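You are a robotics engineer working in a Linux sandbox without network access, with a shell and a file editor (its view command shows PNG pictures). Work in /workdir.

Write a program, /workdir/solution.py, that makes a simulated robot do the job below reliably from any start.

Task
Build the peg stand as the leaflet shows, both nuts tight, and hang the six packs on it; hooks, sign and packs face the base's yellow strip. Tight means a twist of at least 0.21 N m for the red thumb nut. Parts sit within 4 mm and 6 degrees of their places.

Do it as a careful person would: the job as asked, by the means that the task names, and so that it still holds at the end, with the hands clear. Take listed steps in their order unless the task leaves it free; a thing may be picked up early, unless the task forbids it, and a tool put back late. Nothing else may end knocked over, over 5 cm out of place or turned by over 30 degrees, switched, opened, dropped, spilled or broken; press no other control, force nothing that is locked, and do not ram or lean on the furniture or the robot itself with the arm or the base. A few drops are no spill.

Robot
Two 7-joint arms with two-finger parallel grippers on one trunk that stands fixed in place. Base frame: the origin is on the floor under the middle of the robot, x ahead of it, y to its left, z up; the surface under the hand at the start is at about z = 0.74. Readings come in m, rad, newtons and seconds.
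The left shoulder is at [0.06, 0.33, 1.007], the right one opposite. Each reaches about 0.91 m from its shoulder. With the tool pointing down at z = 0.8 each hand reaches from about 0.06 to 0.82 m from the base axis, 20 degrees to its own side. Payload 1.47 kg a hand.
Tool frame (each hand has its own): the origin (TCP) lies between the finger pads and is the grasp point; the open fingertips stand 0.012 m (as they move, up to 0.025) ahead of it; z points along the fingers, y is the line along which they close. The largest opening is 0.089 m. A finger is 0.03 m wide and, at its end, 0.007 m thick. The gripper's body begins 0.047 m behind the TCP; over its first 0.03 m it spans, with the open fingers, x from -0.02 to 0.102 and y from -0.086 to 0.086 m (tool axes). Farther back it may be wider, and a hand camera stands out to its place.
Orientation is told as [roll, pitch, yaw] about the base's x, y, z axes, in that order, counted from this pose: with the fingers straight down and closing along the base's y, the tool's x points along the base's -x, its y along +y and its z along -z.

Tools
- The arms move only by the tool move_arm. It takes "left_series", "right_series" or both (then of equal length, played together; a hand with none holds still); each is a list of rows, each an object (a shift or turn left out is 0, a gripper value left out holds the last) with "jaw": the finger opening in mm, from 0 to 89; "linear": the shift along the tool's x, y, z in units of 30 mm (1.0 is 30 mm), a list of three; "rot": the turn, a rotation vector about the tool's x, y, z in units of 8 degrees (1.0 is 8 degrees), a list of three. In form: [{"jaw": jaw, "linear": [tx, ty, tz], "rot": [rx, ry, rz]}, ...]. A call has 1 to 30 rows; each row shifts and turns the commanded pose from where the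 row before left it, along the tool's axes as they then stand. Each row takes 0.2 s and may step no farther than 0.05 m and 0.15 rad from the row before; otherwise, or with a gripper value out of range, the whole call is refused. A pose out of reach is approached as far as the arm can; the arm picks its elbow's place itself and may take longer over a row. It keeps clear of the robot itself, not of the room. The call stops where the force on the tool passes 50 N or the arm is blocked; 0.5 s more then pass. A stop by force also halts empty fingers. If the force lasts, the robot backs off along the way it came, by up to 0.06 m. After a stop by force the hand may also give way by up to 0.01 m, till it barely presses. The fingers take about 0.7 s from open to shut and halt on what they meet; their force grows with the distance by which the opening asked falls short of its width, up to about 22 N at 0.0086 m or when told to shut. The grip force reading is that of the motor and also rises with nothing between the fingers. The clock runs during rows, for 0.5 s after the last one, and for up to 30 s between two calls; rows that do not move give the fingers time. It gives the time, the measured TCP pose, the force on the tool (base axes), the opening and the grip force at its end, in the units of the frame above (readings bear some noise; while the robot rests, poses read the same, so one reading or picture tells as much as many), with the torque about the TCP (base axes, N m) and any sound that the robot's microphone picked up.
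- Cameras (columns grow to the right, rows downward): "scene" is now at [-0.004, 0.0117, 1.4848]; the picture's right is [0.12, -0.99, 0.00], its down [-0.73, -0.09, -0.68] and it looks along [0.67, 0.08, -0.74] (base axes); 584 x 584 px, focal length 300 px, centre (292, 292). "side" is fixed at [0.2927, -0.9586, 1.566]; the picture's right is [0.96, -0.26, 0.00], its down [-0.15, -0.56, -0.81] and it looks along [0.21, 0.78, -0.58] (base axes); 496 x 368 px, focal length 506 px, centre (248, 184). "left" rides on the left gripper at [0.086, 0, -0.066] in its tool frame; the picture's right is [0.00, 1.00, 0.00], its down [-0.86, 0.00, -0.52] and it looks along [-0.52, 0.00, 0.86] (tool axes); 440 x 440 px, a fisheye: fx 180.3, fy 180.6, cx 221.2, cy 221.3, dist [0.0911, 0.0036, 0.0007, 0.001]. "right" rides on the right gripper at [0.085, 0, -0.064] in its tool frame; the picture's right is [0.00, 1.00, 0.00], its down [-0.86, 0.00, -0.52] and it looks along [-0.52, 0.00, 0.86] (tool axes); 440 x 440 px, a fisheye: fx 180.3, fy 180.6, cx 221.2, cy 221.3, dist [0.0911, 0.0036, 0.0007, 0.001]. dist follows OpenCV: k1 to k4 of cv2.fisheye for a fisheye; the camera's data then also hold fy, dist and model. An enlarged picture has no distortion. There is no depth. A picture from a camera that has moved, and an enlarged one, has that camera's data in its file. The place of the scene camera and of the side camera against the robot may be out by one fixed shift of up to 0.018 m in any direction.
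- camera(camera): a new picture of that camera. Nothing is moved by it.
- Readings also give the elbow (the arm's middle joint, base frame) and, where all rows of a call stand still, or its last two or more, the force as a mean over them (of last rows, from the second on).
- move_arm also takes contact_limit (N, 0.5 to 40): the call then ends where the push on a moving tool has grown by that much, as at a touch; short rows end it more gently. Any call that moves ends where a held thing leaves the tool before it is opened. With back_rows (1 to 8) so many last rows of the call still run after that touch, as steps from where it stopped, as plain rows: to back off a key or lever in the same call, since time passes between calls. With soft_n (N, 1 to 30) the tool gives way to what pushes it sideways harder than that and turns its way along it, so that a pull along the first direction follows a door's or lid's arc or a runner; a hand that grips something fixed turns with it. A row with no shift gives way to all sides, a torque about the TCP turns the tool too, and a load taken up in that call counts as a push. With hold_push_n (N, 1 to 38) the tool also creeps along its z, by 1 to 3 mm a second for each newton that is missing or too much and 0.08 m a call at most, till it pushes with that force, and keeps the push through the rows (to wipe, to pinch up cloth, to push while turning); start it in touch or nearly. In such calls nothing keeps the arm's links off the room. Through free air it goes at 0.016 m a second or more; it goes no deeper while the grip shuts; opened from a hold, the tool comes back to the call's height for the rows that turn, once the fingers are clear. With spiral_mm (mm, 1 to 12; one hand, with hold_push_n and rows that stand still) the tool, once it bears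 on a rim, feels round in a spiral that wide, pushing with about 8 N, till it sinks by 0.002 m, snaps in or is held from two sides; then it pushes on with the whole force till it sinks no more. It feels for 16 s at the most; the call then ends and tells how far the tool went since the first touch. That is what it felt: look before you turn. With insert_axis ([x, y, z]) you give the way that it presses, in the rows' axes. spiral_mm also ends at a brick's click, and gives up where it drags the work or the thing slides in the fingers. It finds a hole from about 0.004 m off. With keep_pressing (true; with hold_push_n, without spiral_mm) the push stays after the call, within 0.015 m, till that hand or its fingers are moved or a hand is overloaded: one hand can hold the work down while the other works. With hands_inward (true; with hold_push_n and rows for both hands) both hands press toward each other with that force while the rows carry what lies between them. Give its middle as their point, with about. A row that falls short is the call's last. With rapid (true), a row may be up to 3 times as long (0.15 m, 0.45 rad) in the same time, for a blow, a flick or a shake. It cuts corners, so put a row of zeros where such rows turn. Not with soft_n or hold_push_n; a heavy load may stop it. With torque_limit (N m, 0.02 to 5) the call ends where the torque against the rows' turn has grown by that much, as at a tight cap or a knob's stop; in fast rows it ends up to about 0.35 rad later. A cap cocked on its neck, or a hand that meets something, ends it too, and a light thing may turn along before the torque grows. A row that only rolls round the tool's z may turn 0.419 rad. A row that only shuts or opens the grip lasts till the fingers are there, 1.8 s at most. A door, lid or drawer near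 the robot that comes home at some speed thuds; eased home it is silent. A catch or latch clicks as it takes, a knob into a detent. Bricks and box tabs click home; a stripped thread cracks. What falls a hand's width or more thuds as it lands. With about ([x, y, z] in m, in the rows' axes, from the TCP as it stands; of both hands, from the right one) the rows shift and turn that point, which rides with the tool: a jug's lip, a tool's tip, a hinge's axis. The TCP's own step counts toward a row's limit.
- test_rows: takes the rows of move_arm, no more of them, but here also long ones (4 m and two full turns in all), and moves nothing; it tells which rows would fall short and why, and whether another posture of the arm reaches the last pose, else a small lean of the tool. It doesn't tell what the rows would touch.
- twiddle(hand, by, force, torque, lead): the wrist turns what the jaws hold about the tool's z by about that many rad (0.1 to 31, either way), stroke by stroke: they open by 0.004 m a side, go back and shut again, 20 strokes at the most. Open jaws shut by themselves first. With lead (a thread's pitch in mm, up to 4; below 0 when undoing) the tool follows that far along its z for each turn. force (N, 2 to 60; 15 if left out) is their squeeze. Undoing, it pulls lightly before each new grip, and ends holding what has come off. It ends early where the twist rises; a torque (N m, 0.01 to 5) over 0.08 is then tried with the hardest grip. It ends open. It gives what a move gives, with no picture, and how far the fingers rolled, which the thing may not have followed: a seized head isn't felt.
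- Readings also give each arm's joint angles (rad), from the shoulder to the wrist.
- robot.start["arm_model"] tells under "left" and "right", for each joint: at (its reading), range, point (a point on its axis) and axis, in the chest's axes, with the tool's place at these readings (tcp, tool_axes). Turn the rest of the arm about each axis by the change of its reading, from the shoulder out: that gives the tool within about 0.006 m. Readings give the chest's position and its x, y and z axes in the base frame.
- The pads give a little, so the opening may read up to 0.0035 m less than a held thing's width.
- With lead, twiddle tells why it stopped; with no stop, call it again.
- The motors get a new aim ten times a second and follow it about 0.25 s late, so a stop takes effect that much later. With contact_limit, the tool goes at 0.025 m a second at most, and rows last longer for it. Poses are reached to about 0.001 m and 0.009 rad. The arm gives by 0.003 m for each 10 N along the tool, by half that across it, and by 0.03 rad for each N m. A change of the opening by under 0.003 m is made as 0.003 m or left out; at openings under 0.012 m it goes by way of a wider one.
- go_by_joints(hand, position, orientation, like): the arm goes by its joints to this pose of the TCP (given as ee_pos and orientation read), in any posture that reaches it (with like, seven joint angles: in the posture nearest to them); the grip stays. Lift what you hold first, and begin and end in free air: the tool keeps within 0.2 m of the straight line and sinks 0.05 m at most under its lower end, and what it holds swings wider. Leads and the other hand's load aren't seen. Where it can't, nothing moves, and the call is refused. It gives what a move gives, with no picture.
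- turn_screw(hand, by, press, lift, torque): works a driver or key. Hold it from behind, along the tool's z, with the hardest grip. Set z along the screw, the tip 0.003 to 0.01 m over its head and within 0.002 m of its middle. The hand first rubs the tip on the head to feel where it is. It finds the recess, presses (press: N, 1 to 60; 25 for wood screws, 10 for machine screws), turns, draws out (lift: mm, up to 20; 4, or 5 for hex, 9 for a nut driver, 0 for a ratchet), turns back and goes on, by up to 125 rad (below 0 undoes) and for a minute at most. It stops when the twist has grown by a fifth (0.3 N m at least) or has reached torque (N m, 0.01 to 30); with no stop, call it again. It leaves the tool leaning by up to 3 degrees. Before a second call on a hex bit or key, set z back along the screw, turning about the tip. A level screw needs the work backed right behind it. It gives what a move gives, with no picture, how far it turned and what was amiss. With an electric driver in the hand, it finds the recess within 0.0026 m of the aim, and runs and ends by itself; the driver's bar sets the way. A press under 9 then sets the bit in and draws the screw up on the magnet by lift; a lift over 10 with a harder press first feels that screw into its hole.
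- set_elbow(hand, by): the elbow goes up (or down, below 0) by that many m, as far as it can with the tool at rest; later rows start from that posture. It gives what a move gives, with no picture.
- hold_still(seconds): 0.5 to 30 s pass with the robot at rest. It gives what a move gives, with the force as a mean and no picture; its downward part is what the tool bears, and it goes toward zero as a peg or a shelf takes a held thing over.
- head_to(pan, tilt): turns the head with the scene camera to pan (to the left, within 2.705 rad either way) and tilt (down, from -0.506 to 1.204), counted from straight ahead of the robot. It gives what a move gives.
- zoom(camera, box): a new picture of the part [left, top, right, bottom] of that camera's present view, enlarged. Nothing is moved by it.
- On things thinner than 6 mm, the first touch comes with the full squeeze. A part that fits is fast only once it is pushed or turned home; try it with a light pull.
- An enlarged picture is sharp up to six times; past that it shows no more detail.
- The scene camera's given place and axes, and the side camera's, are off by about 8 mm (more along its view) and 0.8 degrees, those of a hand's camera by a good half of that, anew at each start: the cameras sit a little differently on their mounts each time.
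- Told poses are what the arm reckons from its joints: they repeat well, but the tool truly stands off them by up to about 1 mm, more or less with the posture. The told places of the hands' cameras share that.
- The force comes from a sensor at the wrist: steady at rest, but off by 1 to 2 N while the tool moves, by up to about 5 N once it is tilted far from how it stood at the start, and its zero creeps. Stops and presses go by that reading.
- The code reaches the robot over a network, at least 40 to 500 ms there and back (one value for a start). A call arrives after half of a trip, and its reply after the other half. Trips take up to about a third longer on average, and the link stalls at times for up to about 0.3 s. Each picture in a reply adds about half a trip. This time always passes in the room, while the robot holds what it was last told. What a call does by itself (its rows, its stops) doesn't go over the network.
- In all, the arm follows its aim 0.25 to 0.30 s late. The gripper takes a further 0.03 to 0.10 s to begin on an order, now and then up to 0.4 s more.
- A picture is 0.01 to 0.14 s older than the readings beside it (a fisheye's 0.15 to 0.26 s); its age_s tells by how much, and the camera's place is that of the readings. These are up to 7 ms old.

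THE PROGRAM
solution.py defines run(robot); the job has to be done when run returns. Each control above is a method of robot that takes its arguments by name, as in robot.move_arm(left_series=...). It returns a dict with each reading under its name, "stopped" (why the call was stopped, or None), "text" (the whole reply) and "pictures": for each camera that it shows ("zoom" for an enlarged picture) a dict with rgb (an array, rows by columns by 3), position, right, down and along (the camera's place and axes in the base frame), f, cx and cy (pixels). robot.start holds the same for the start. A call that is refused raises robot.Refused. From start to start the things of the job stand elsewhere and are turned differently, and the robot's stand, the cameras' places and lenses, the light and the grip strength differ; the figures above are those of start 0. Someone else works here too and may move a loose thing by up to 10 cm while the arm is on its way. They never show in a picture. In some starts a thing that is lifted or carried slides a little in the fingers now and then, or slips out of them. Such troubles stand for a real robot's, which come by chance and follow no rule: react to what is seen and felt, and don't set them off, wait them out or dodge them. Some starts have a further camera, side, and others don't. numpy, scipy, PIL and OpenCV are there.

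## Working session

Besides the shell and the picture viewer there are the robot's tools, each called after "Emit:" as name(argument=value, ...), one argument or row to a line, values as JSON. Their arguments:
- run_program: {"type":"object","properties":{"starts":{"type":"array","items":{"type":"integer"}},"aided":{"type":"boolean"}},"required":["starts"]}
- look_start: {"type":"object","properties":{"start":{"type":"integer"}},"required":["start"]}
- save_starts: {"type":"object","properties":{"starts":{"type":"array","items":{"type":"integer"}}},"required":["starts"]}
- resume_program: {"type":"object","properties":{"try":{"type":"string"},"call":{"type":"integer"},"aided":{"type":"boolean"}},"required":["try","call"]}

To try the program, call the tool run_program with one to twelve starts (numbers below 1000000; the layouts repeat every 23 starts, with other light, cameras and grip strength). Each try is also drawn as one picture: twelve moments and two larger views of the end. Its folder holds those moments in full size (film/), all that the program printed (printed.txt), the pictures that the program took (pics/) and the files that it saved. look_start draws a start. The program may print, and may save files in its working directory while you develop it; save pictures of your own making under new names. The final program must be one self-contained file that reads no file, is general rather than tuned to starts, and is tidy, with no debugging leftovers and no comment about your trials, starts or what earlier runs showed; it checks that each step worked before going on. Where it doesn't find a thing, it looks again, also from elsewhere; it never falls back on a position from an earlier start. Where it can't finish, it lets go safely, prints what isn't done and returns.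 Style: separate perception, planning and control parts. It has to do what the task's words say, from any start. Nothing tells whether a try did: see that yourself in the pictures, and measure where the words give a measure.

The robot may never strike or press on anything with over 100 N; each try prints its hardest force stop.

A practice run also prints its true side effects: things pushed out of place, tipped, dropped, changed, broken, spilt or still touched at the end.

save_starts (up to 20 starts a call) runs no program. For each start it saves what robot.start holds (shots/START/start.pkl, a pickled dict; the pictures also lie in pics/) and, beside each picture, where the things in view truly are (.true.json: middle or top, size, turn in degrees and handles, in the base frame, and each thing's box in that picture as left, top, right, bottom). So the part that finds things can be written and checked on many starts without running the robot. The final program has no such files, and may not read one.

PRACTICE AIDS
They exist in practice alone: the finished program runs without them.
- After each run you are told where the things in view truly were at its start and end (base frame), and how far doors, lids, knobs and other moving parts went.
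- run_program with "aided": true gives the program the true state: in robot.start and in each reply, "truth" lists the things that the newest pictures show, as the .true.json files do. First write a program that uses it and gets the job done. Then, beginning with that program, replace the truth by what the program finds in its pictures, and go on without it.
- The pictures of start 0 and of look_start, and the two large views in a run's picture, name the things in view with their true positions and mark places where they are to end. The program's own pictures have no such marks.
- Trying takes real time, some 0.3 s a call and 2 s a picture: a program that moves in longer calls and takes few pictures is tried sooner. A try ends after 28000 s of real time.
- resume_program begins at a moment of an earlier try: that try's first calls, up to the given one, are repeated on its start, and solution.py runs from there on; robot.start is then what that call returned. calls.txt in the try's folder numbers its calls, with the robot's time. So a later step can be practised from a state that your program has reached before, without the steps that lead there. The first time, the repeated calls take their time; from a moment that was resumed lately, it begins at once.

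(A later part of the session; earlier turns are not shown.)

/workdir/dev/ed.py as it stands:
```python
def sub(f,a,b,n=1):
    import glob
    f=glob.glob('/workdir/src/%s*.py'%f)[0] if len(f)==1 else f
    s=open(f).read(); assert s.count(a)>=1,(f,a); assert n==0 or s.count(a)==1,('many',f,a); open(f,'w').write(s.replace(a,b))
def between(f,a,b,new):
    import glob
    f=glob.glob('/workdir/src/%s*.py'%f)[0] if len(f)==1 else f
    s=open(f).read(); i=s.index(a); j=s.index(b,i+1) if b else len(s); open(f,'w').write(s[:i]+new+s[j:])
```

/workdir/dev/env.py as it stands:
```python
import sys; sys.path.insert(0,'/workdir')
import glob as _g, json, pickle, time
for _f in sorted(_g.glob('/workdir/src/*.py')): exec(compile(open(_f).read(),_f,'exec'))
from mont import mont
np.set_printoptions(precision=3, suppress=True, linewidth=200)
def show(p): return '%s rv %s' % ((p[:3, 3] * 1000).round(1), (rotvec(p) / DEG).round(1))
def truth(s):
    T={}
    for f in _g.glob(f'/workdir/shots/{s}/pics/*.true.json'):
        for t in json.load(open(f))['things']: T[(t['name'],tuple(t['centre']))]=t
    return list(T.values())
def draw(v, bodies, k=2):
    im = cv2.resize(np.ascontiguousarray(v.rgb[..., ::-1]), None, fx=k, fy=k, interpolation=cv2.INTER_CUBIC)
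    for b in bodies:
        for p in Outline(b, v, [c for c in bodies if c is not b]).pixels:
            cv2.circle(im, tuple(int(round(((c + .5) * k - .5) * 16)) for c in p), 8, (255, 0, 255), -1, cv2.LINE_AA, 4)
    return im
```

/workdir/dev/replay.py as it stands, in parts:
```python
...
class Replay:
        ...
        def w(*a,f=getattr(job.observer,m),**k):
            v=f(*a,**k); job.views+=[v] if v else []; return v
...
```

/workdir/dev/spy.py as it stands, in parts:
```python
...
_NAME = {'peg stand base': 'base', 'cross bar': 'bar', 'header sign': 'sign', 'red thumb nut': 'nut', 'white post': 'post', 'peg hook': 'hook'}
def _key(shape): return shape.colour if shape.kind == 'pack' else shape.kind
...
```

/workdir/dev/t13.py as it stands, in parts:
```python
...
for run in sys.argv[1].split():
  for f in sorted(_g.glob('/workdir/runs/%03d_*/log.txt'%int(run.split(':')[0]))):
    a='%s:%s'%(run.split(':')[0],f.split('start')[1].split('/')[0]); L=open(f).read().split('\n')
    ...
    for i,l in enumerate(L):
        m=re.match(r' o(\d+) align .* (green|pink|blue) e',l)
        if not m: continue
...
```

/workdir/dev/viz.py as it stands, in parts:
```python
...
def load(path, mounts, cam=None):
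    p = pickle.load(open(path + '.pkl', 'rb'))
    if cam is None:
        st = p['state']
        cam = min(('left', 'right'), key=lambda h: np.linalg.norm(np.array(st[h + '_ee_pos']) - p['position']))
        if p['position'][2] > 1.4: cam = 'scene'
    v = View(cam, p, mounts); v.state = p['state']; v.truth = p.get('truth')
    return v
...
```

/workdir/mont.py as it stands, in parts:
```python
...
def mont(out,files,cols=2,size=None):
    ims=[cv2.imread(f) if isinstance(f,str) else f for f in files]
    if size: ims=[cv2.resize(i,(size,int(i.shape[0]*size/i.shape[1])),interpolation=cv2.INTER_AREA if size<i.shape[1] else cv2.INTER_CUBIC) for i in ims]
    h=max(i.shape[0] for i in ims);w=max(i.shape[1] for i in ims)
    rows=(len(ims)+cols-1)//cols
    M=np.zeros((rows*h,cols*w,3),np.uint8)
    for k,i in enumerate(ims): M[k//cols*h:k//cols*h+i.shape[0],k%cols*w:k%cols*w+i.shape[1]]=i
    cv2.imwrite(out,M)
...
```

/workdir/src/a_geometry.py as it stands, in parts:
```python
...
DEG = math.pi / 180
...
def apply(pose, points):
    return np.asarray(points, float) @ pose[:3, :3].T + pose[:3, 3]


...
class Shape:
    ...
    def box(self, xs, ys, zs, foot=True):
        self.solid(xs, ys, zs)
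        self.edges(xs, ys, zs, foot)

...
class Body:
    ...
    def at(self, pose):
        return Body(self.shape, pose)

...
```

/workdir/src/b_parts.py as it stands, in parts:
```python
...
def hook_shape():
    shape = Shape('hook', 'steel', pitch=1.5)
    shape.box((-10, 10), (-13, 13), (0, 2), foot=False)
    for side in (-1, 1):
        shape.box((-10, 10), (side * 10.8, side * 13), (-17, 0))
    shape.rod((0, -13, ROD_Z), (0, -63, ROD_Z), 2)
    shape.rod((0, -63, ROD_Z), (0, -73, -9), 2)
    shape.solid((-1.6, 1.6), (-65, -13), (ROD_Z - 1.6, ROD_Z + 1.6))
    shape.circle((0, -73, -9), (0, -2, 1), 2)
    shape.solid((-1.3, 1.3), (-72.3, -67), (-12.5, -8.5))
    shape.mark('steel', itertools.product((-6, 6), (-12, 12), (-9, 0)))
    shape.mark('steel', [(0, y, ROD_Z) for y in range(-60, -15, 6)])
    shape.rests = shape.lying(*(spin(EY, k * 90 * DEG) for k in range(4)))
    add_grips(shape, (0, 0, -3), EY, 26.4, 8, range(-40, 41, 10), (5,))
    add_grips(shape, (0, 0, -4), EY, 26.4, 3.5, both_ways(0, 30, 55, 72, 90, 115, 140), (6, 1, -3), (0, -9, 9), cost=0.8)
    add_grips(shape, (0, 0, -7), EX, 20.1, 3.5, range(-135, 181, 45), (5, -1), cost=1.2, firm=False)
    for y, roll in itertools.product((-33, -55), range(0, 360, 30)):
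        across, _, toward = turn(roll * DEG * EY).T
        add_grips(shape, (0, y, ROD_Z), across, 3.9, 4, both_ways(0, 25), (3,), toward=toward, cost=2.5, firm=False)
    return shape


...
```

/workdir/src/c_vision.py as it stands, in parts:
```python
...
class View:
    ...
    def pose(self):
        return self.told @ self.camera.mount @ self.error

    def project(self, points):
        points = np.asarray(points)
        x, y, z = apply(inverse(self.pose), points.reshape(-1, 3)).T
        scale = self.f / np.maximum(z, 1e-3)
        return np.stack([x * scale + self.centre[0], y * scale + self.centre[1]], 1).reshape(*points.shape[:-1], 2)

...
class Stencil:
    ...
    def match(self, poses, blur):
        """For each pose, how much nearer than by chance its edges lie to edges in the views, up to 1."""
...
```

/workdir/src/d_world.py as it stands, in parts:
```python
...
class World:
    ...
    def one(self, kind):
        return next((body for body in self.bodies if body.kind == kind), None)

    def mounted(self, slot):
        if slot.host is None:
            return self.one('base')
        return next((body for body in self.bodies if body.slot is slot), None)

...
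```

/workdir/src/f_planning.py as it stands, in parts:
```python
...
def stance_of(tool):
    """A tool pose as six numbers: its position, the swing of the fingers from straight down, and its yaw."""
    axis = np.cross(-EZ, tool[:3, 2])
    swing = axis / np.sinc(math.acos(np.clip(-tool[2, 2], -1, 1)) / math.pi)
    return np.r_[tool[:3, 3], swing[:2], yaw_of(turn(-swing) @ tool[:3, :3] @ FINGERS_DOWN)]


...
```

```bash
cd /workdir; python3 - <<'E'
import json,glob
d=json.load(open(sorted(glob.glob('shots/0/pics/*scene*true.json')+glob.glob('shots/0/*scene*true.json'))[0]))
for t in (d['things'] if isinstance(d,dict) else d): print({k:v for k,v in t.items() if k!='box'})
E
cat dev/mv.py; cat dev/viz.py
```

```text
{'name': 'peg stand base', 'centre': [0.657, 0.067, 0.762], 'size': [0.3, 0.14, 0.044], 'yaw': -90.0, 'tilt': 0, 'foot_top_z': [0.74, 0.784]}
{'name': 'white post', 'centre': [0.789, 0.428, 0.842], 'size': [0.016, 0.016, 0.181], 'yaw': -92.0, 'tilt': 0, 'foot_top_z': [0.752, 0.933]}
{'name': 'white post', 'centre': [0.785, 0.338, 0.842], 'size': [0.016, 0.016, 0.181], 'yaw': -92.0, 'tilt': 0, 'foot_top_z': [0.752, 0.933]}
{'name': 'cross bar', 'centre': [0.499, 0.082, 0.748], 'size': [0.29, 0.025, 0.016], 'yaw': -96.0, 'tilt': 0, 'foot_top_z': [0.74, 0.756]}
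{'name': 'header sign', 'centre': [0.786, 0.082, 0.766], 'size': [0.29, 0.02, 0.053], 'yaw': -87.0, 'tilt': 0, 'foot_top_z': [0.74, 0.793]}
{'name': 'peg hook', 'centre': [0.679, 0.447, 0.775], 'size': [0.02, 0.087, 0.019], 'yaw': -92.0, 'tilt': 1, 'foot_top_z': [0.765, 0.785]}
{'name': 'green hand wipes pack', 'centre': [0.578, -0.246, 0.798], 'size': [0.056, 0.022, 0.108], 'yaw': -64.0, 'tilt': 0, 'foot_top_z': [0.744, 0.852]}
{'name': 'green hand wipes pack', 'centre': [0.733, -0.274, 0.798], 'size': [0.056, 0.022, 0.108], 'yaw': -69.0, 'tilt': 0, 'foot_top_z': [0.744, 0.852]}
{'name': 'peg hook', 'centre': [0.677, 0.387, 0.775], 'size': [0.02, 0.087, 0.019], 'yaw': -92.0, 'tilt': 1, 'foot_top_z': [0.765, 0.785]}
{'name': 'pink face wipes pack', 'centre': [0.615, -0.328, 0.798], 'size': [0.056, 0.022, 0.108], 'yaw': -64.0, 'tilt': 0, 'foot_top_z': [0.744, 0.852]}
{'name': 'pink face wipes pack', 'centre': [0.637, -0.219, 0.798], 'size': [0.056, 0.022, 0.108], 'yaw': -69.0, 'tilt': 0, 'foot_top_z': [0.744, 0.852]}
{'name': 'peg hook', 'centre': [0.675, 0.327, 0.775], 'size': [0.02, 0.087, 0.019], 'yaw': -92.0, 'tilt': 1, 'foot_top_z': [0.765, 0.785]}
{'name': 'blue lens wipes pack', 'centre': [0.696, -0.192, 0.798], 'size': [0.056, 0.022, 0.108], 'yaw': -64.0, 'tilt': 0, 'foot_top_z': [0.744, 0.852]}
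{'name': 'blue lens wipes pack', 'centre': [0.674, -0.301, 0.798], 'size': [0.056, 0.022, 0.108], 'yaw': -69.0, 'tilt': 0, 'foot_top_z': [0.744, 0.852]}
{'name': 'red thumb nut', 'centre': [0.594, 0.279, 0.748], 'size': [0.028, 0.028, 0.016], 'yaw': -105.0, 'tilt': 0, 'foot_top_z': [0.74, 0.756]}
{'name': 'red thumb nut', 'centre': [0.48, 0.487, 0.748], 'size': [0.028, 0.028, 0.016], 'yaw': 41.0, 'tilt': 0, 'foot_top_z': [0.74, 0.756]}
# mv.py RUN:start/n ...  -> small montage of the views of these observer calls
exec(open('/workdir/dev/replay.py').read().replace("__name__=='__main__'","False"))
ims=[]
for a in sys.argv[1:]:
    run,n=a.split('/'); job=load(run,int(n))
    try: out=job.redo(); print(a,job.rec['method'],out if isinstance(out,(bool,np.bool_)) else '')
    except Mishap as m: print(a,'mishap',m)
    ims+=[draw(v,job.world.bodies,440/v.size[1]) for v in job.views]
mont('/tmp/a.png',ims,3 if ims[0].shape[1]<700 else 1)
import pickle, numpy as np, cv2
def load(path, mounts, cam=None):
    p = pickle.load(open(path + '.pkl', 'rb'))
    if cam is None:
        st = p['state']
        cam = min(('left', 'right'), key=lambda h: np.linalg.norm(np.array(st[h + '_ee_pos']) - p['position']))
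        if p['position'][2] > 1.4: cam = 'scene'
    v = View(cam, p, mounts); v.state = p['state']; v.truth = p.get('truth')
    return v
def draw(v, bodies, k=2, gamma=1.0, crop=None):
    im = (255 * (v.rgb[..., ::-1] / 255.) ** gamma).astype(np.uint8)
    im = cv2.resize(im, None, fx=k, fy=k, interpolation=cv2.INTER_CUBIC)
    for b in bodies:
        o = Outline(b, v, [c for c in bodies if c is not b])
        for p in o.pixels:
            cv2.circle(im, tuple(int(round(((c + .5) * k - .5) * 16)) for c in p), 14 if k > 1 else 8, (255, 0, 255), -1, cv2.LINE_AA, 4)
    return im
def show(p): return '%s yaw %.2f lean %.2f' % ((p[:3, 3] * 1000).round(2), yaw_of(p) / DEG, lean_of(p) / DEG)
def showm(p): return '%s mm %s deg' % ((p[:3, 3] * 1000).round(2), (rotvec(p) / DEG).round(3))
```

```bash
cd /workdir; python3 dev/mv.py 27:360/293 27:346/271 27:360/395
```

```text
27:360/293 align 
27:346/271 align 
27:360/395 seen_in 
```

View /tmp/a.png

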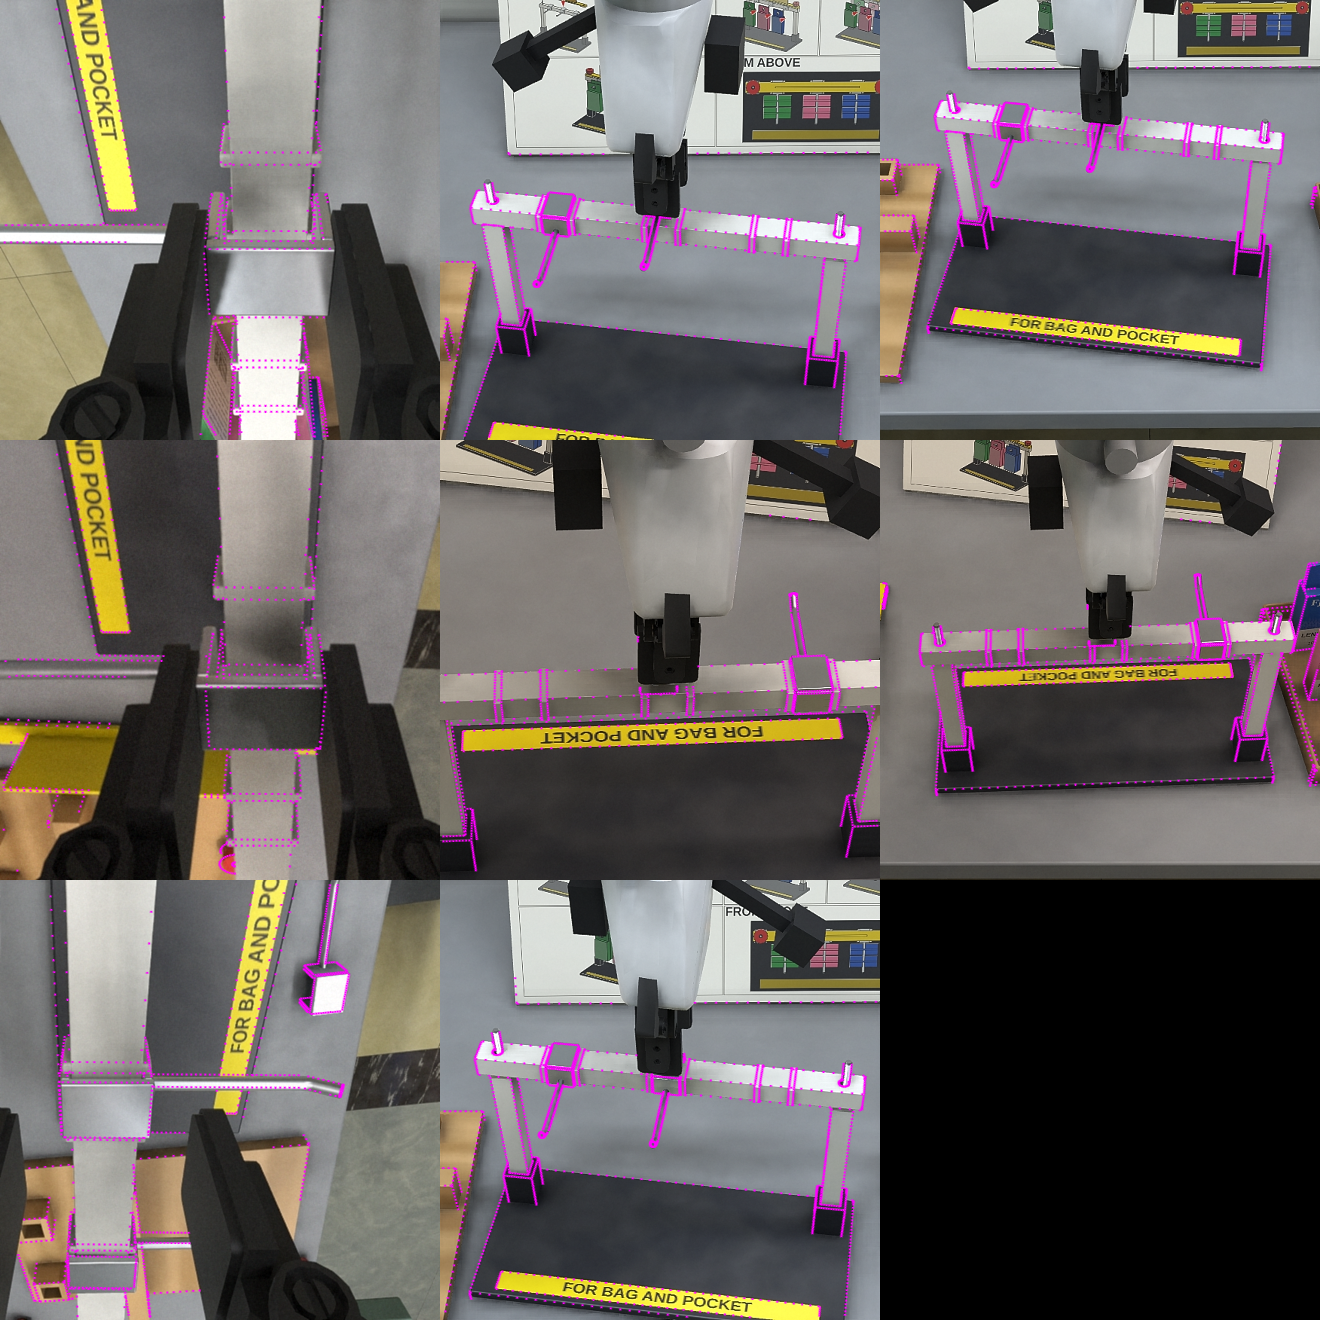

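```bash
cd /workdir; cat > dev/t14.py <<'E'
# in-hand: nominal-vs-truth and estimate-vs-truth in the part's axes; t14.py kind "runs" [code]
exec(open('/workdir/dev/replay.py').read().replace("__name__=='__main__'","False"))
import re,os
if len(sys.argv)>3: exec(sys.argv[3])
kind=sys.argv[1]
def terr(job,b):
    ts=[t for t in job.rec['truth'] if _NAME.get(t['name'], t['name'].split()[0])==_key(b.shape)]
    t=min(ts,key=lambda t:np.linalg.norm(b.middle-t['centre'])); return (b.middle-t['centre'])@job.world.one('base').pose[:3,:3]*1000
E=[]
for run in sys.argv[2].split():
  for f in sorted(_g.glob('/workdir/runs/%03d_*/log.txt'%int(run.split(':')[0]))):
    a='%s:%s'%(run.split(':')[0],f.split('start')[1].split('/')[0]); L=open(f).read().split('\n'); fresh=False
    if ':' in run and a!=run: continue
    for i,l in enumerate(L):
        fresh|=l.startswith(' HOP')
        m=re.match(r' o(\d+) align \S+ slid.*?/\d+ +(?:lack \[.*?\] )?(%s) e'%('green|pink|blue' if kind=='pack' else kind),l)
        if not m or not fresh: continue
        fresh=False
        job=load(a,int(m.group(1))); w=job.world; arm,slot=job.args
        try:
            n=terr(job,arm.held); goal=job.redo(); e=terr(job,arm.held); h=terr(job,w.mounted(slot.host))
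        except Exception as e: print(a,repr(e)); continue
        E.append(np.r_[n,e,e-h])
        if not os.environ.get('Q') or np.abs(e-h).max()>float(os.environ['Q']): print(a,m.group(1),slot.name[:16],'nominal',n,'est',e,'host',h,'rel',e-h,'tilt %.0f'%(np.hypot(*stance_of(arm.pose)[3:5])/DEG))
E=np.array(E); print(len(E),'mean',E.mean(0),'\nrms',np.sqrt((E**2).mean(0)),'\nmax',np.abs(E).max(0))
E
python3 dev/t14.py hook "25 26 27"
```

```text
25:300 0235 hook for the gre nominal [ 1.1  0.7 -0.9] est [-0.4  1.1  1. ] host [-1.2  0.4 -0. ] rel [0.9 0.7 1. ] tilt 0
25:300 0266 hook for the pin nominal [ 1.3  0.4 -0.7] est [ 1.3  0.5 -0.7] host [-1.4  0.3 -0. ] rel [ 2.7  0.2 -0.7] tilt 0
25:300 0294 hook for the blu nominal [ 1.   0.1 -0.8] est [ 0.9  0.1 -0.6] host [-1.4  0.5 -0. ] rel [ 2.3 -0.4 -0.6] tilt 0
25:301 0212 hook for the gre nominal [-2.3  1.9  0.2] est [-2.1  1.9 -0.1] host [-0.6  2.  -0. ] rel [-1.5 -0.  -0.1] tilt 0
25:301 0238 hook for the pin nominal [-1.1  1.3 -0.6] est [-1.   1.4 -0.8] host [-0.7  1.  -0. ] rel [-0.3  0.4 -0.8] tilt 0
25:301 0269 hook for the blu nominal [-0.3  2.5  0.2] est [-0.5  2.5  0.2] host [-0.2  0.9 -0. ] rel [-0.4  1.6  0.2] tilt 0
25:302 0214 hook for the gre nominal [ 1.1  0.9 -1. ] est [ 0.1  0.9 -0.2] host [ 0.1  0.6 -0. ] rel [-0.   0.4 -0.2] tilt 0
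25:302 0242 hook for the pin nominal [ 0.5  0.7 -0.3] est [-0.2  1.   1.3] host [ 0.2  1.  -0. ] rel [-0.4  0.   1.3] tilt 0
25:302 0270 hook for the blu nominal [ 0.5  1.1 -0.6] est [ 0.3  1.1 -0.5] host [ 0.3  0.7 -0. ] rel [ 0.   0.3 -0.5] tilt 0
25:305 0209 hook for the gre nominal [-1.6  0.8 -1.6] est [ 0.2  1.  -0.4] host [ 0.3  0.6 -0. ] rel [-0.1  0.4 -0.4] tilt 0
25:305 0240 hook for the pin nominal [-0.8  1.1  0.4] est [0.7 1.4 0.6] host [ 1.   0.7 -0. ] rel [-0.3  0.7  0.6] tilt 0
25:305 0270 hook for the blu nominal [-0.4  1.2 -0.2] est [1.6 1.1 0.4] host [ 1.1  1.1 -0. ] rel [0.5 0.1 0.4] tilt 0
25:307 0209 hook for the gre nominal [ 1.7  0.7 -0.4] est [-0.   0.7  2.3] host [ 0.8  0.1 -0. ] rel [-0.8  0.6  2.3] tilt 0
25:307 0236 hook for the pin nominal [0.8 1.2 0.8] est [0.8 1.2 0.8] host [ 0.3  0.5 -0. ] rel [0.5 0.6 0.8] tilt 20
25:307 0263 hook for the blu nominal [ 2.3  0.3 -0.4] est [ 2.   0.3 -0.7] host [ 0.5  0.9 -0. ] rel [ 1.5 -0.5 -0.7] tilt 30
25:309 0184 hook for the gre nominal [1.7 0.9 0.6] est [0.2 0.3 1.9] host [-0.2  1.2 -0. ] rel [ 0.4 -0.9  1.9] tilt 10
25:309 0212 hook for the pin nominal [ 2.   1.1 -0.5] est [-0.1  1.3  0.7] host [ 0.3  0.1 -0. ] rel [-0.4  1.2  0.7] tilt 20
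25:309 0239 hook for the blu nominal [0.4 0.7 0.8] est [0.2 0.7 0.8] host [-0.6 -0.1 -0. ] rel [0.8 0.8 0.8] tilt 30
26:329 0188 hook for the gre nominal [ 1.8  0.6 -0.6] est [ 1.7  0.5 -0.6] host [ 1.   0.4 -0. ] rel [ 0.6  0.1 -0.6] tilt 0
26:329 0217 hook for the pin nominal [ 1.   0.6 -0.6] est [ 1.1  0.5 -0.6] host [ 0.7 -0.1 -0. ] rel [ 0.5  0.6 -0.6] tilt 20
26:329 0245 hook for the blu nominal [0.5 0.5 0.3] est [0.6 0.5 0.4] host [ 0.4 -0.3 -0. ] rel [0.2 0.8 0.4] tilt 30
26:331 0162 hook for the gre nominal [ 0.6  0.7 -0.7] est [ 0.7  0.7 -0.6] host [ 0.2 -0.8 -0. ] rel [ 0.4  1.4 -0.6] tilt 0
26:331 0190 hook for the pin nominal [ 1.6  0.8 -1. ] est [ 1.1  0.8 -0.9] host [ 0.2 -0.5 -0. ] rel [ 0.9  1.3 -0.9] tilt 0
26:331 0217 hook for the blu nominal [0.4 1.2 0.4] est [0.5 1.2 0.5] host [ 0.4  0.3 -0. ] rel [0.1 0.9 0.5] tilt 0
26:332 0191 hook for the gre nominal [ 0.2  0.6 -0.3] est [-0.2  0.5 -0.1] host [ 0.1  0.3 -0. ] rel [-0.4  0.2 -0.1] tilt 0
26:332 0220 hook for the pin nominal [-1.1  0.2  0.2] est [-0.7  0.2  0.5] host [-0.4 -0.6 -0. ] rel [-0.3  0.7  0.5] tilt 10
26:332 0251 hook for the blu nominal [-0.4  0.7 -0.5] est [-0.3  0.6 -0.2] host [-0.4 -0.6 -0. ] rel [ 0.1  1.2 -0.2] tilt 20
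26:333 0210 hook for the gre nominal [ 1.3  1.1 -0.8] est [-0.4  1.3  1. ] host [ 0.5  1.  -0. ] rel [-0.9  0.3  1. ] tilt 0
26:333 0238 hook for the pin nominal [0.8 1.3 0.4] est [0.6 1.2 0.3] host [ 0.6  0.9 -0. ] rel [0.  0.3 0.3] tilt 0
26:333 0267 hook for the blu nominal [1.4 1.1 0.2] est [1.4 1.2 0.4] host [ 0.8  0.2 -0. ] rel [0.5 0.9 0.4] tilt 10
26:334 0230 hook for the gre nominal [-0.4  1.1  0.3] est [-0.3  1.1  0.4] host [-0.1  0.7 -0. ] rel [-0.2  0.5  0.4] tilt 0
26:334 0257 hook for the pin nominal [1.2 0.6 0.1] est [0.9 0.6 0.1] host [ 0.1  0.3 -0. ] rel [0.9 0.4 0.1] tilt 10
26:334 0284 hook for the blu nominal [ 0.2  1.  -0.8] est [ 0.4  0.9 -0.4] host [-0.4  0.9 -0. ] rel [ 0.8  0.  -0.4] tilt 20
26:335 0295 hook for the gre nominal [ 1.7  0.4 -0.7] est [ 1.6  0.4 -0.7] host [-1.  -0.6 -0. ] rel [ 2.5  0.9 -0.7] tilt 0
26:335 0326 hook for the pin nominal [ 1.5  0.6 -0.7] est [ 1.5  0.6 -0.7] host [-0.7 -0.5 -0. ] rel [ 2.1  1.  -0.7] tilt 0
26:335 0355 hook for the blu nominal [ 1.7  0.6 -2. ] est [ 1.8  0.6 -2. ] host [-0.9 -0.7 -0. ] rel [ 2.7  1.3 -2. ] tilt 0
27:346 0244 hook for the gre nominal [ 2.4  0.1 -0.1] est [ 1.9 -0.  -0.2] host [-0.4 -1.2 -0. ] rel [ 2.3  1.1 -0.2] tilt 0
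27:346 0271 hook for the pin nominal [1.8 1.  0.4] est [ 5.1  1.2 -4.5] host [-0.4 -0.8 -0. ] rel [ 5.5  2.  -4.5] tilt 0
27:346 0357 hook for the pin nominal [0.5 0.3 4.5] est [1.2 0.3 4.3] host [-1.5 -1.3 -0. ] rel [2.7 1.6 4.3] tilt 0
27:346 0416 hook for the pin nominal [-0.3  0.7  0.9] est [-0.   0.6  0.7] host [-1.6 -0.5 -0. ] rel [1.5 1.1 0.7] tilt 10
27:346 0445 hook for the blu nominal [-0.3  0.1 -0.1] est [-0.2 -0.1  0. ] host [-1.1 -0.1 -0. ] rel [0.9 0.  0. ] tilt 0
27:360 0256 hook for the gre nominal [ 1.6  0.7 -0.3] est [-0.1  1.   1.3] host [-0.7 -0.3 -0. ] rel [0.6 1.3 1.3] tilt 0
27:360 0293 hook for the pin nominal [1.7 0.2 0.5] est [0.1 0.5 2.3] host [-1.  -0.1 -0. ] rel [1.1 0.6 2.3] tilt 0
27:360 0387 hook for the pin nominal [-0.2  0.3 -0.8] est [-0.5 -0.1  1. ] host [-0.5  0.2 -0. ] rel [ 0.  -0.2  1. ] tilt 0
27:360 0415 hook for the blu nominal [-0.7  0.9  0.7] est [-0.8  0.8  0.7] host [-0.7  0.7 -0. ] rel [-0.1  0.1  0.7] tilt 0
27:364 0184 hook for the gre nominal [1.6 1.1 0.1] est [1.4 1.1 0.2] host [ 1.3 -0.3 -0. ] rel [0.1 1.4 0.2] tilt 0
27:364 0213 hook for the pin nominal [ 1.8  0.6 -0.6] est [ 1.7  0.6 -0.6] host [ 1.5 -1.8 -0. ] rel [ 0.2  2.4 -0.6] tilt 10
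27:364 0240 hook for the blu nominal [ 1.8  0.5 -1.1] est [1.7 0.7 0.4] host [ 1.3 -1.9 -0. ] rel [0.5 2.6 0.4] tilt 20
27:365 0191 hook for the gre nominal [-0.3 -0.2 -0.9] est [-0.3 -0.1 -0.7] host [ 0.7 -1.6 -0. ] rel [-1.   1.5 -0.7] tilt 10
27:365 0222 hook for the pin nominal [-1.5  0.4 -0.6] est [ 0.3  0.5 -0.3] host [ 0.7 -0.9 -0. ] rel [-0.5  1.4 -0.3] tilt 20
27:365 0251 hook for the blu nominal [ 0.1  0.4 -0.1] est [ 0.2  0.3 -0.1] host [ 0.4  0.1 -0. ] rel [-0.1  0.2 -0.1] tilt 40
27:366 0223 hook for the gre nominal [ 2.1  0.5 -0.2] est [-0.2  0.8  1.9] host [ 0.2  0.5 -0. ] rel [-0.4  0.3  1.9] tilt 0
27:366 0254 hook for the gre nominal [ 1.9  0.2 -0.1] est [0.8 0.1 1.9] host [-0.1  0.7 -0. ] rel [ 0.9 -0.6  1.9] tilt 10
27:366 0281 hook for the gre nominal [-0.4  1.   1.9] est [-0.4  1.   1.8] host [-0.1  1.6 -0. ] rel [-0.4 -0.6  1.8] tilt 0
27:366 0370 hook for the gre nominal [-1.2 -0.2  2. ] est [ 0.5 -0.2  1.4] host [ 0.   0.6 -0. ] rel [ 0.4 -0.8  1.4] tilt 0
27:366 0399 hook for the pin nominal [ 1.6 -0.  -0. ] est [0.1 0.  1.3] host [-0.2  0.4 -0. ] rel [ 0.3 -0.3  1.3] tilt 10
27:366 0427 hook for the blu nominal [ 3.3  0.6 -0.3] est [0.5 0.5 0.5] host [-0.2 -0.1 -0. ] rel [0.7 0.6 0.5] tilt 30
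27:367 0219 hook for the gre nominal [ 1.3 -0.3 -0.6] est [ 0.3 -0.4  1.6] host [ 0.2  0.  -0. ] rel [ 0.1 -0.4  1.6] tilt 0
27:367 0248 hook for the gre nominal [-0.3 -0.3  1.5] est [-0.1 -0.3  1.6] host [-0.2  0.6 -0. ] rel [ 0.  -0.9  1.6] tilt 0
27:367 0300 hook for the pin nominal [ 0.9 -0.1 -1.1] est [0.3 0.2 0.6] host [-0.3 -0.4 -0. ] rel [0.6 0.6 0.6] tilt 20
27:367 0327 hook for the blu nominal [0.4 1.  0.2] est [0.2 1.  0.4] host [-0.3  0.2 -0. ] rel [0.5 0.7 0.4] tilt 20
61 mean [ 0.7  0.7 -0.1  0.5  0.7  0.3  0.5  0.6  0.3] 
rms [1.3 0.8 1.  1.1 0.9 1.2 1.2 0.9 1.2] 
max [3.3 2.5 4.5 5.1 2.5 4.5 5.5 2.6 4.5]
```

```bash
cd /workdir; python3 - <<'E'
exec(open('dev/ed.py').read())
sub('b',"""    shape.box((-10, 10), (-13, 13), (0, 2), foot=False)
    for side in (-1, 1):
        shape.box((-10, 10), (side * 10.8, side * 13), (-17, 0))""","""    shape.box((-10, 10), (-13.2, 13.2), (0, 2), foot=False)
    for side in (-1, 1):
        shape.box((-10, 10), (side * 11, side * 13.2), (-17, 0))""")
E
(Q=2.2 python3 dev/t14.py hook "25 26 27" > /tmp/o1.txt &); Q=2.2 python3 dev/t14.py hook "25 26 27" "IN_HAND['hook']=((0.4,0.3),(1.2,3))" > /tmp/o2.txt; sleep 3; cat /tmp/o1.txt /tmp/o2.txt
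```

```text
25:300 0266 hook for the pin nominal [ 1.3  0.5 -0.7] est [ 1.3  0.5 -0.7] host [-1.4  0.4 -0. ] rel [ 2.7  0.2 -0.7] tilt 0
25:300 0294 hook for the blu nominal [ 1.   0.2 -0.8] est [ 0.8  0.2 -0.6] host [-1.5  0.6 -0. ] rel [ 2.3 -0.4 -0.6] tilt 0
25:305 0240 hook for the pin nominal [-0.8  1.2  0.4] est [-1.1  1.   2.4] host [ 1.   0.7 -0. ] rel [-2.1  0.3  2.4] tilt 0
25:307 0209 hook for the gre nominal [ 1.7  0.8 -0.4] est [ 2.3  0.8 -0.3] host [ 0.1 -0.2 -0. ] rel [ 2.2  1.  -0.3] tilt 0
25:309 0184 hook for the gre nominal [1.7 1.  0.6] est [1.9 1.  0.6] host [-0.5  0.9 -0. ] rel [2.4 0.1 0.6] tilt 10
25:309 0212 hook for the pin nominal [ 2.   1.2 -0.5] est [ 2.4  1.2 -0.5] host [ 0.   0.3 -0. ] rel [ 2.3  1.  -0.5] tilt 20
26:335 0295 hook for the gre nominal [ 1.7  0.5 -0.7] est [ 1.7  0.5 -0.8] host [-1.  -0.6 -0. ] rel [ 2.7  1.  -0.8] tilt 0
26:335 0355 hook for the blu nominal [ 1.7  0.7 -2. ] est [ 1.8  0.7 -2. ] host [-0.9 -0.8 -0. ] rel [ 2.7  1.6 -2. ] tilt 0
27:346 0244 hook for the gre nominal [ 2.4  0.2 -0.1] est [ 2.   0.2 -0.1] host [-0.5 -1.6 -0. ] rel [ 2.4  1.8 -0.1] tilt 0
27:346 0271 hook for the pin nominal [1.8 1.1 0.4] est [ 3.7  1.6 -3.2] host [-0.5 -1.4 -0. ] rel [ 4.2  3.  -3.2] tilt 0
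27:346 0357 hook for the pin nominal [0.5 0.4 4.5] est [1.2 0.4 4.3] host [-1.6 -1.3 -0. ] rel [2.7 1.7 4.3] tilt 0
27:364 0213 hook for the pin nominal [ 1.8  0.7 -0.6] est [ 1.7  0.7 -0.7] host [ 1.5 -1.8 -0. ] rel [ 0.2  2.5 -0.7] tilt 10
27:366 0223 hook for the gre nominal [ 2.1  0.6 -0.2] est [ 2.2  0.6 -0.4] host [-0.3  0.7 -0. ] rel [ 2.4 -0.1 -0.4] tilt 0
27:366 0399 hook for the pin nominal [ 1.6  0.1 -0. ] est [1.9 0.1 0. ] host [-0.9  0.7 -0. ] rel [ 2.8 -0.7  0. ] tilt 10
27:366 0427 hook for the blu nominal [ 3.3  0.7 -0.3] est [ 3.4  0.7 -0.3] host [-0.3 -0.1 -0. ] rel [ 3.6  0.8 -0.3] tilt 30
61 mean [ 0.7  0.8 -0.1  0.7  0.8  0.2  0.8  0.7  0.2] 
rms [1.3 0.9 1.  1.3 0.9 1.1 1.5 1.  1.1] 
max [3.3 2.6 4.5 3.7 2.8 4.3 4.2 3.  4.3]
```

```bash
cd /workdir; sleep 20; cat /tmp/o1.txt; cat > /tmp/h.py <<'E'
exec(open('/workdir/dev/replay.py').read().replace("__name__=='__main__'","False"))
ims=[]
for a in sys.argv[1:]:
    run,n=a.split('/'); job=load(run,int(n)); arm=job.args[0]; nom=arm.held.at(arm.held.pose); job.redo()
    v=job.views[0]; c=v.project([apply(nom.pose,(0,0,-0.005))])[0].astype(int)
    for b in (nom,arm.held):
        im=draw(v,[b],3); x,y=c*3; im=cv2.copyMakeBorder(im,400,400,400,400,0); ims.append(im[y+400-300:y+400+300,x+400-320:x+400+320])
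mont('/tmp/a.png',ims,2)
E
python3 /tmp/h.py 27:346/271 27:366/223
```

```text
25:300 0266 hook for the pin nominal [ 1.3  0.5 -0.7] est [ 1.3  0.5 -0.7] host [-1.4  0.4 -0. ] rel [ 2.7  0.2 -0.7] tilt 0
25:300 0294 hook for the blu nominal [ 1.   0.2 -0.8] est [ 2.7  0.2 -2.9] host [-1.6  0.4 -0. ] rel [ 4.3 -0.2 -2.9] tilt 0
25:305 0240 hook for the pin nominal [-0.8  1.2  0.4] est [-1.2  0.8  2.5] host [ 1.   0.7 -0. ] rel [-2.2  0.2  2.5] tilt 0
25:307 0209 hook for the gre nominal [ 1.7  0.8 -0.4] est [ 2.3  0.8 -0.3] host [ 0.1 -0.2 -0. ] rel [ 2.2  1.  -0.3] tilt 0
26:335 0326 hook for the pin nominal [ 1.5  0.7 -0.7] est [ 3.5  0.8 -3.1] host [-0.7 -0.6 -0. ] rel [ 4.2  1.4 -3.1] tilt 0
26:335 0355 hook for the blu nominal [ 1.7  0.7 -2. ] est [ 1.8  0.7 -2. ] host [-0.9 -0.8 -0. ] rel [ 2.7  1.6 -2. ] tilt 0
27:346 0244 hook for the gre nominal [ 2.4  0.2 -0.1] est [ 2.   0.2 -0.1] host [-0.5 -1.6 -0. ] rel [ 2.4  1.8 -0.1] tilt 0
27:346 0271 hook for the pin nominal [1.8 1.1 0.4] est [ 4.9  1.2 -4.3] host [-0.5 -0.7 -0. ] rel [ 5.4  1.9 -4.3] tilt 0
27:346 0357 hook for the pin nominal [0.5 0.4 4.5] est [1.2 0.4 4.3] host [-1.6 -1.3 -0. ] rel [2.7 1.7 4.3] tilt 0
27:364 0213 hook for the pin nominal [ 1.8  0.7 -0.6] est [ 1.7  0.7 -0.7] host [ 1.5 -1.8 -0. ] rel [ 0.2  2.5 -0.7] tilt 10
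27:364 0240 hook for the blu nominal [ 1.8  0.6 -1.1] est [1.7 0.6 0.5] host [ 1.3 -1.6 -0. ] rel [0.4 2.2 0.5] tilt 20
27:366 0399 hook for the pin nominal [ 1.6  0.1 -0. ] est [1.9 0.1 0. ] host [-0.9  0.7 -0. ] rel [ 2.8 -0.7  0. ] tilt 10
27:366 0427 hook for the blu nominal [ 3.3  0.7 -0.3] est [ 3.4  0.7 -0.3] host [-0.3 -0.1 -0. ] rel [ 3.6  0.8 -0.3] tilt 30
61 mean [ 0.7  0.8 -0.1  0.7  0.8  0.2  0.7  0.7  0.2] 
rms [1.3 0.9 1.  1.4 0.9 1.3 1.6 1.  1.3] 
max [3.3 2.6 4.5 4.9 2.8 4.3 5.4 2.5 4.3]
```

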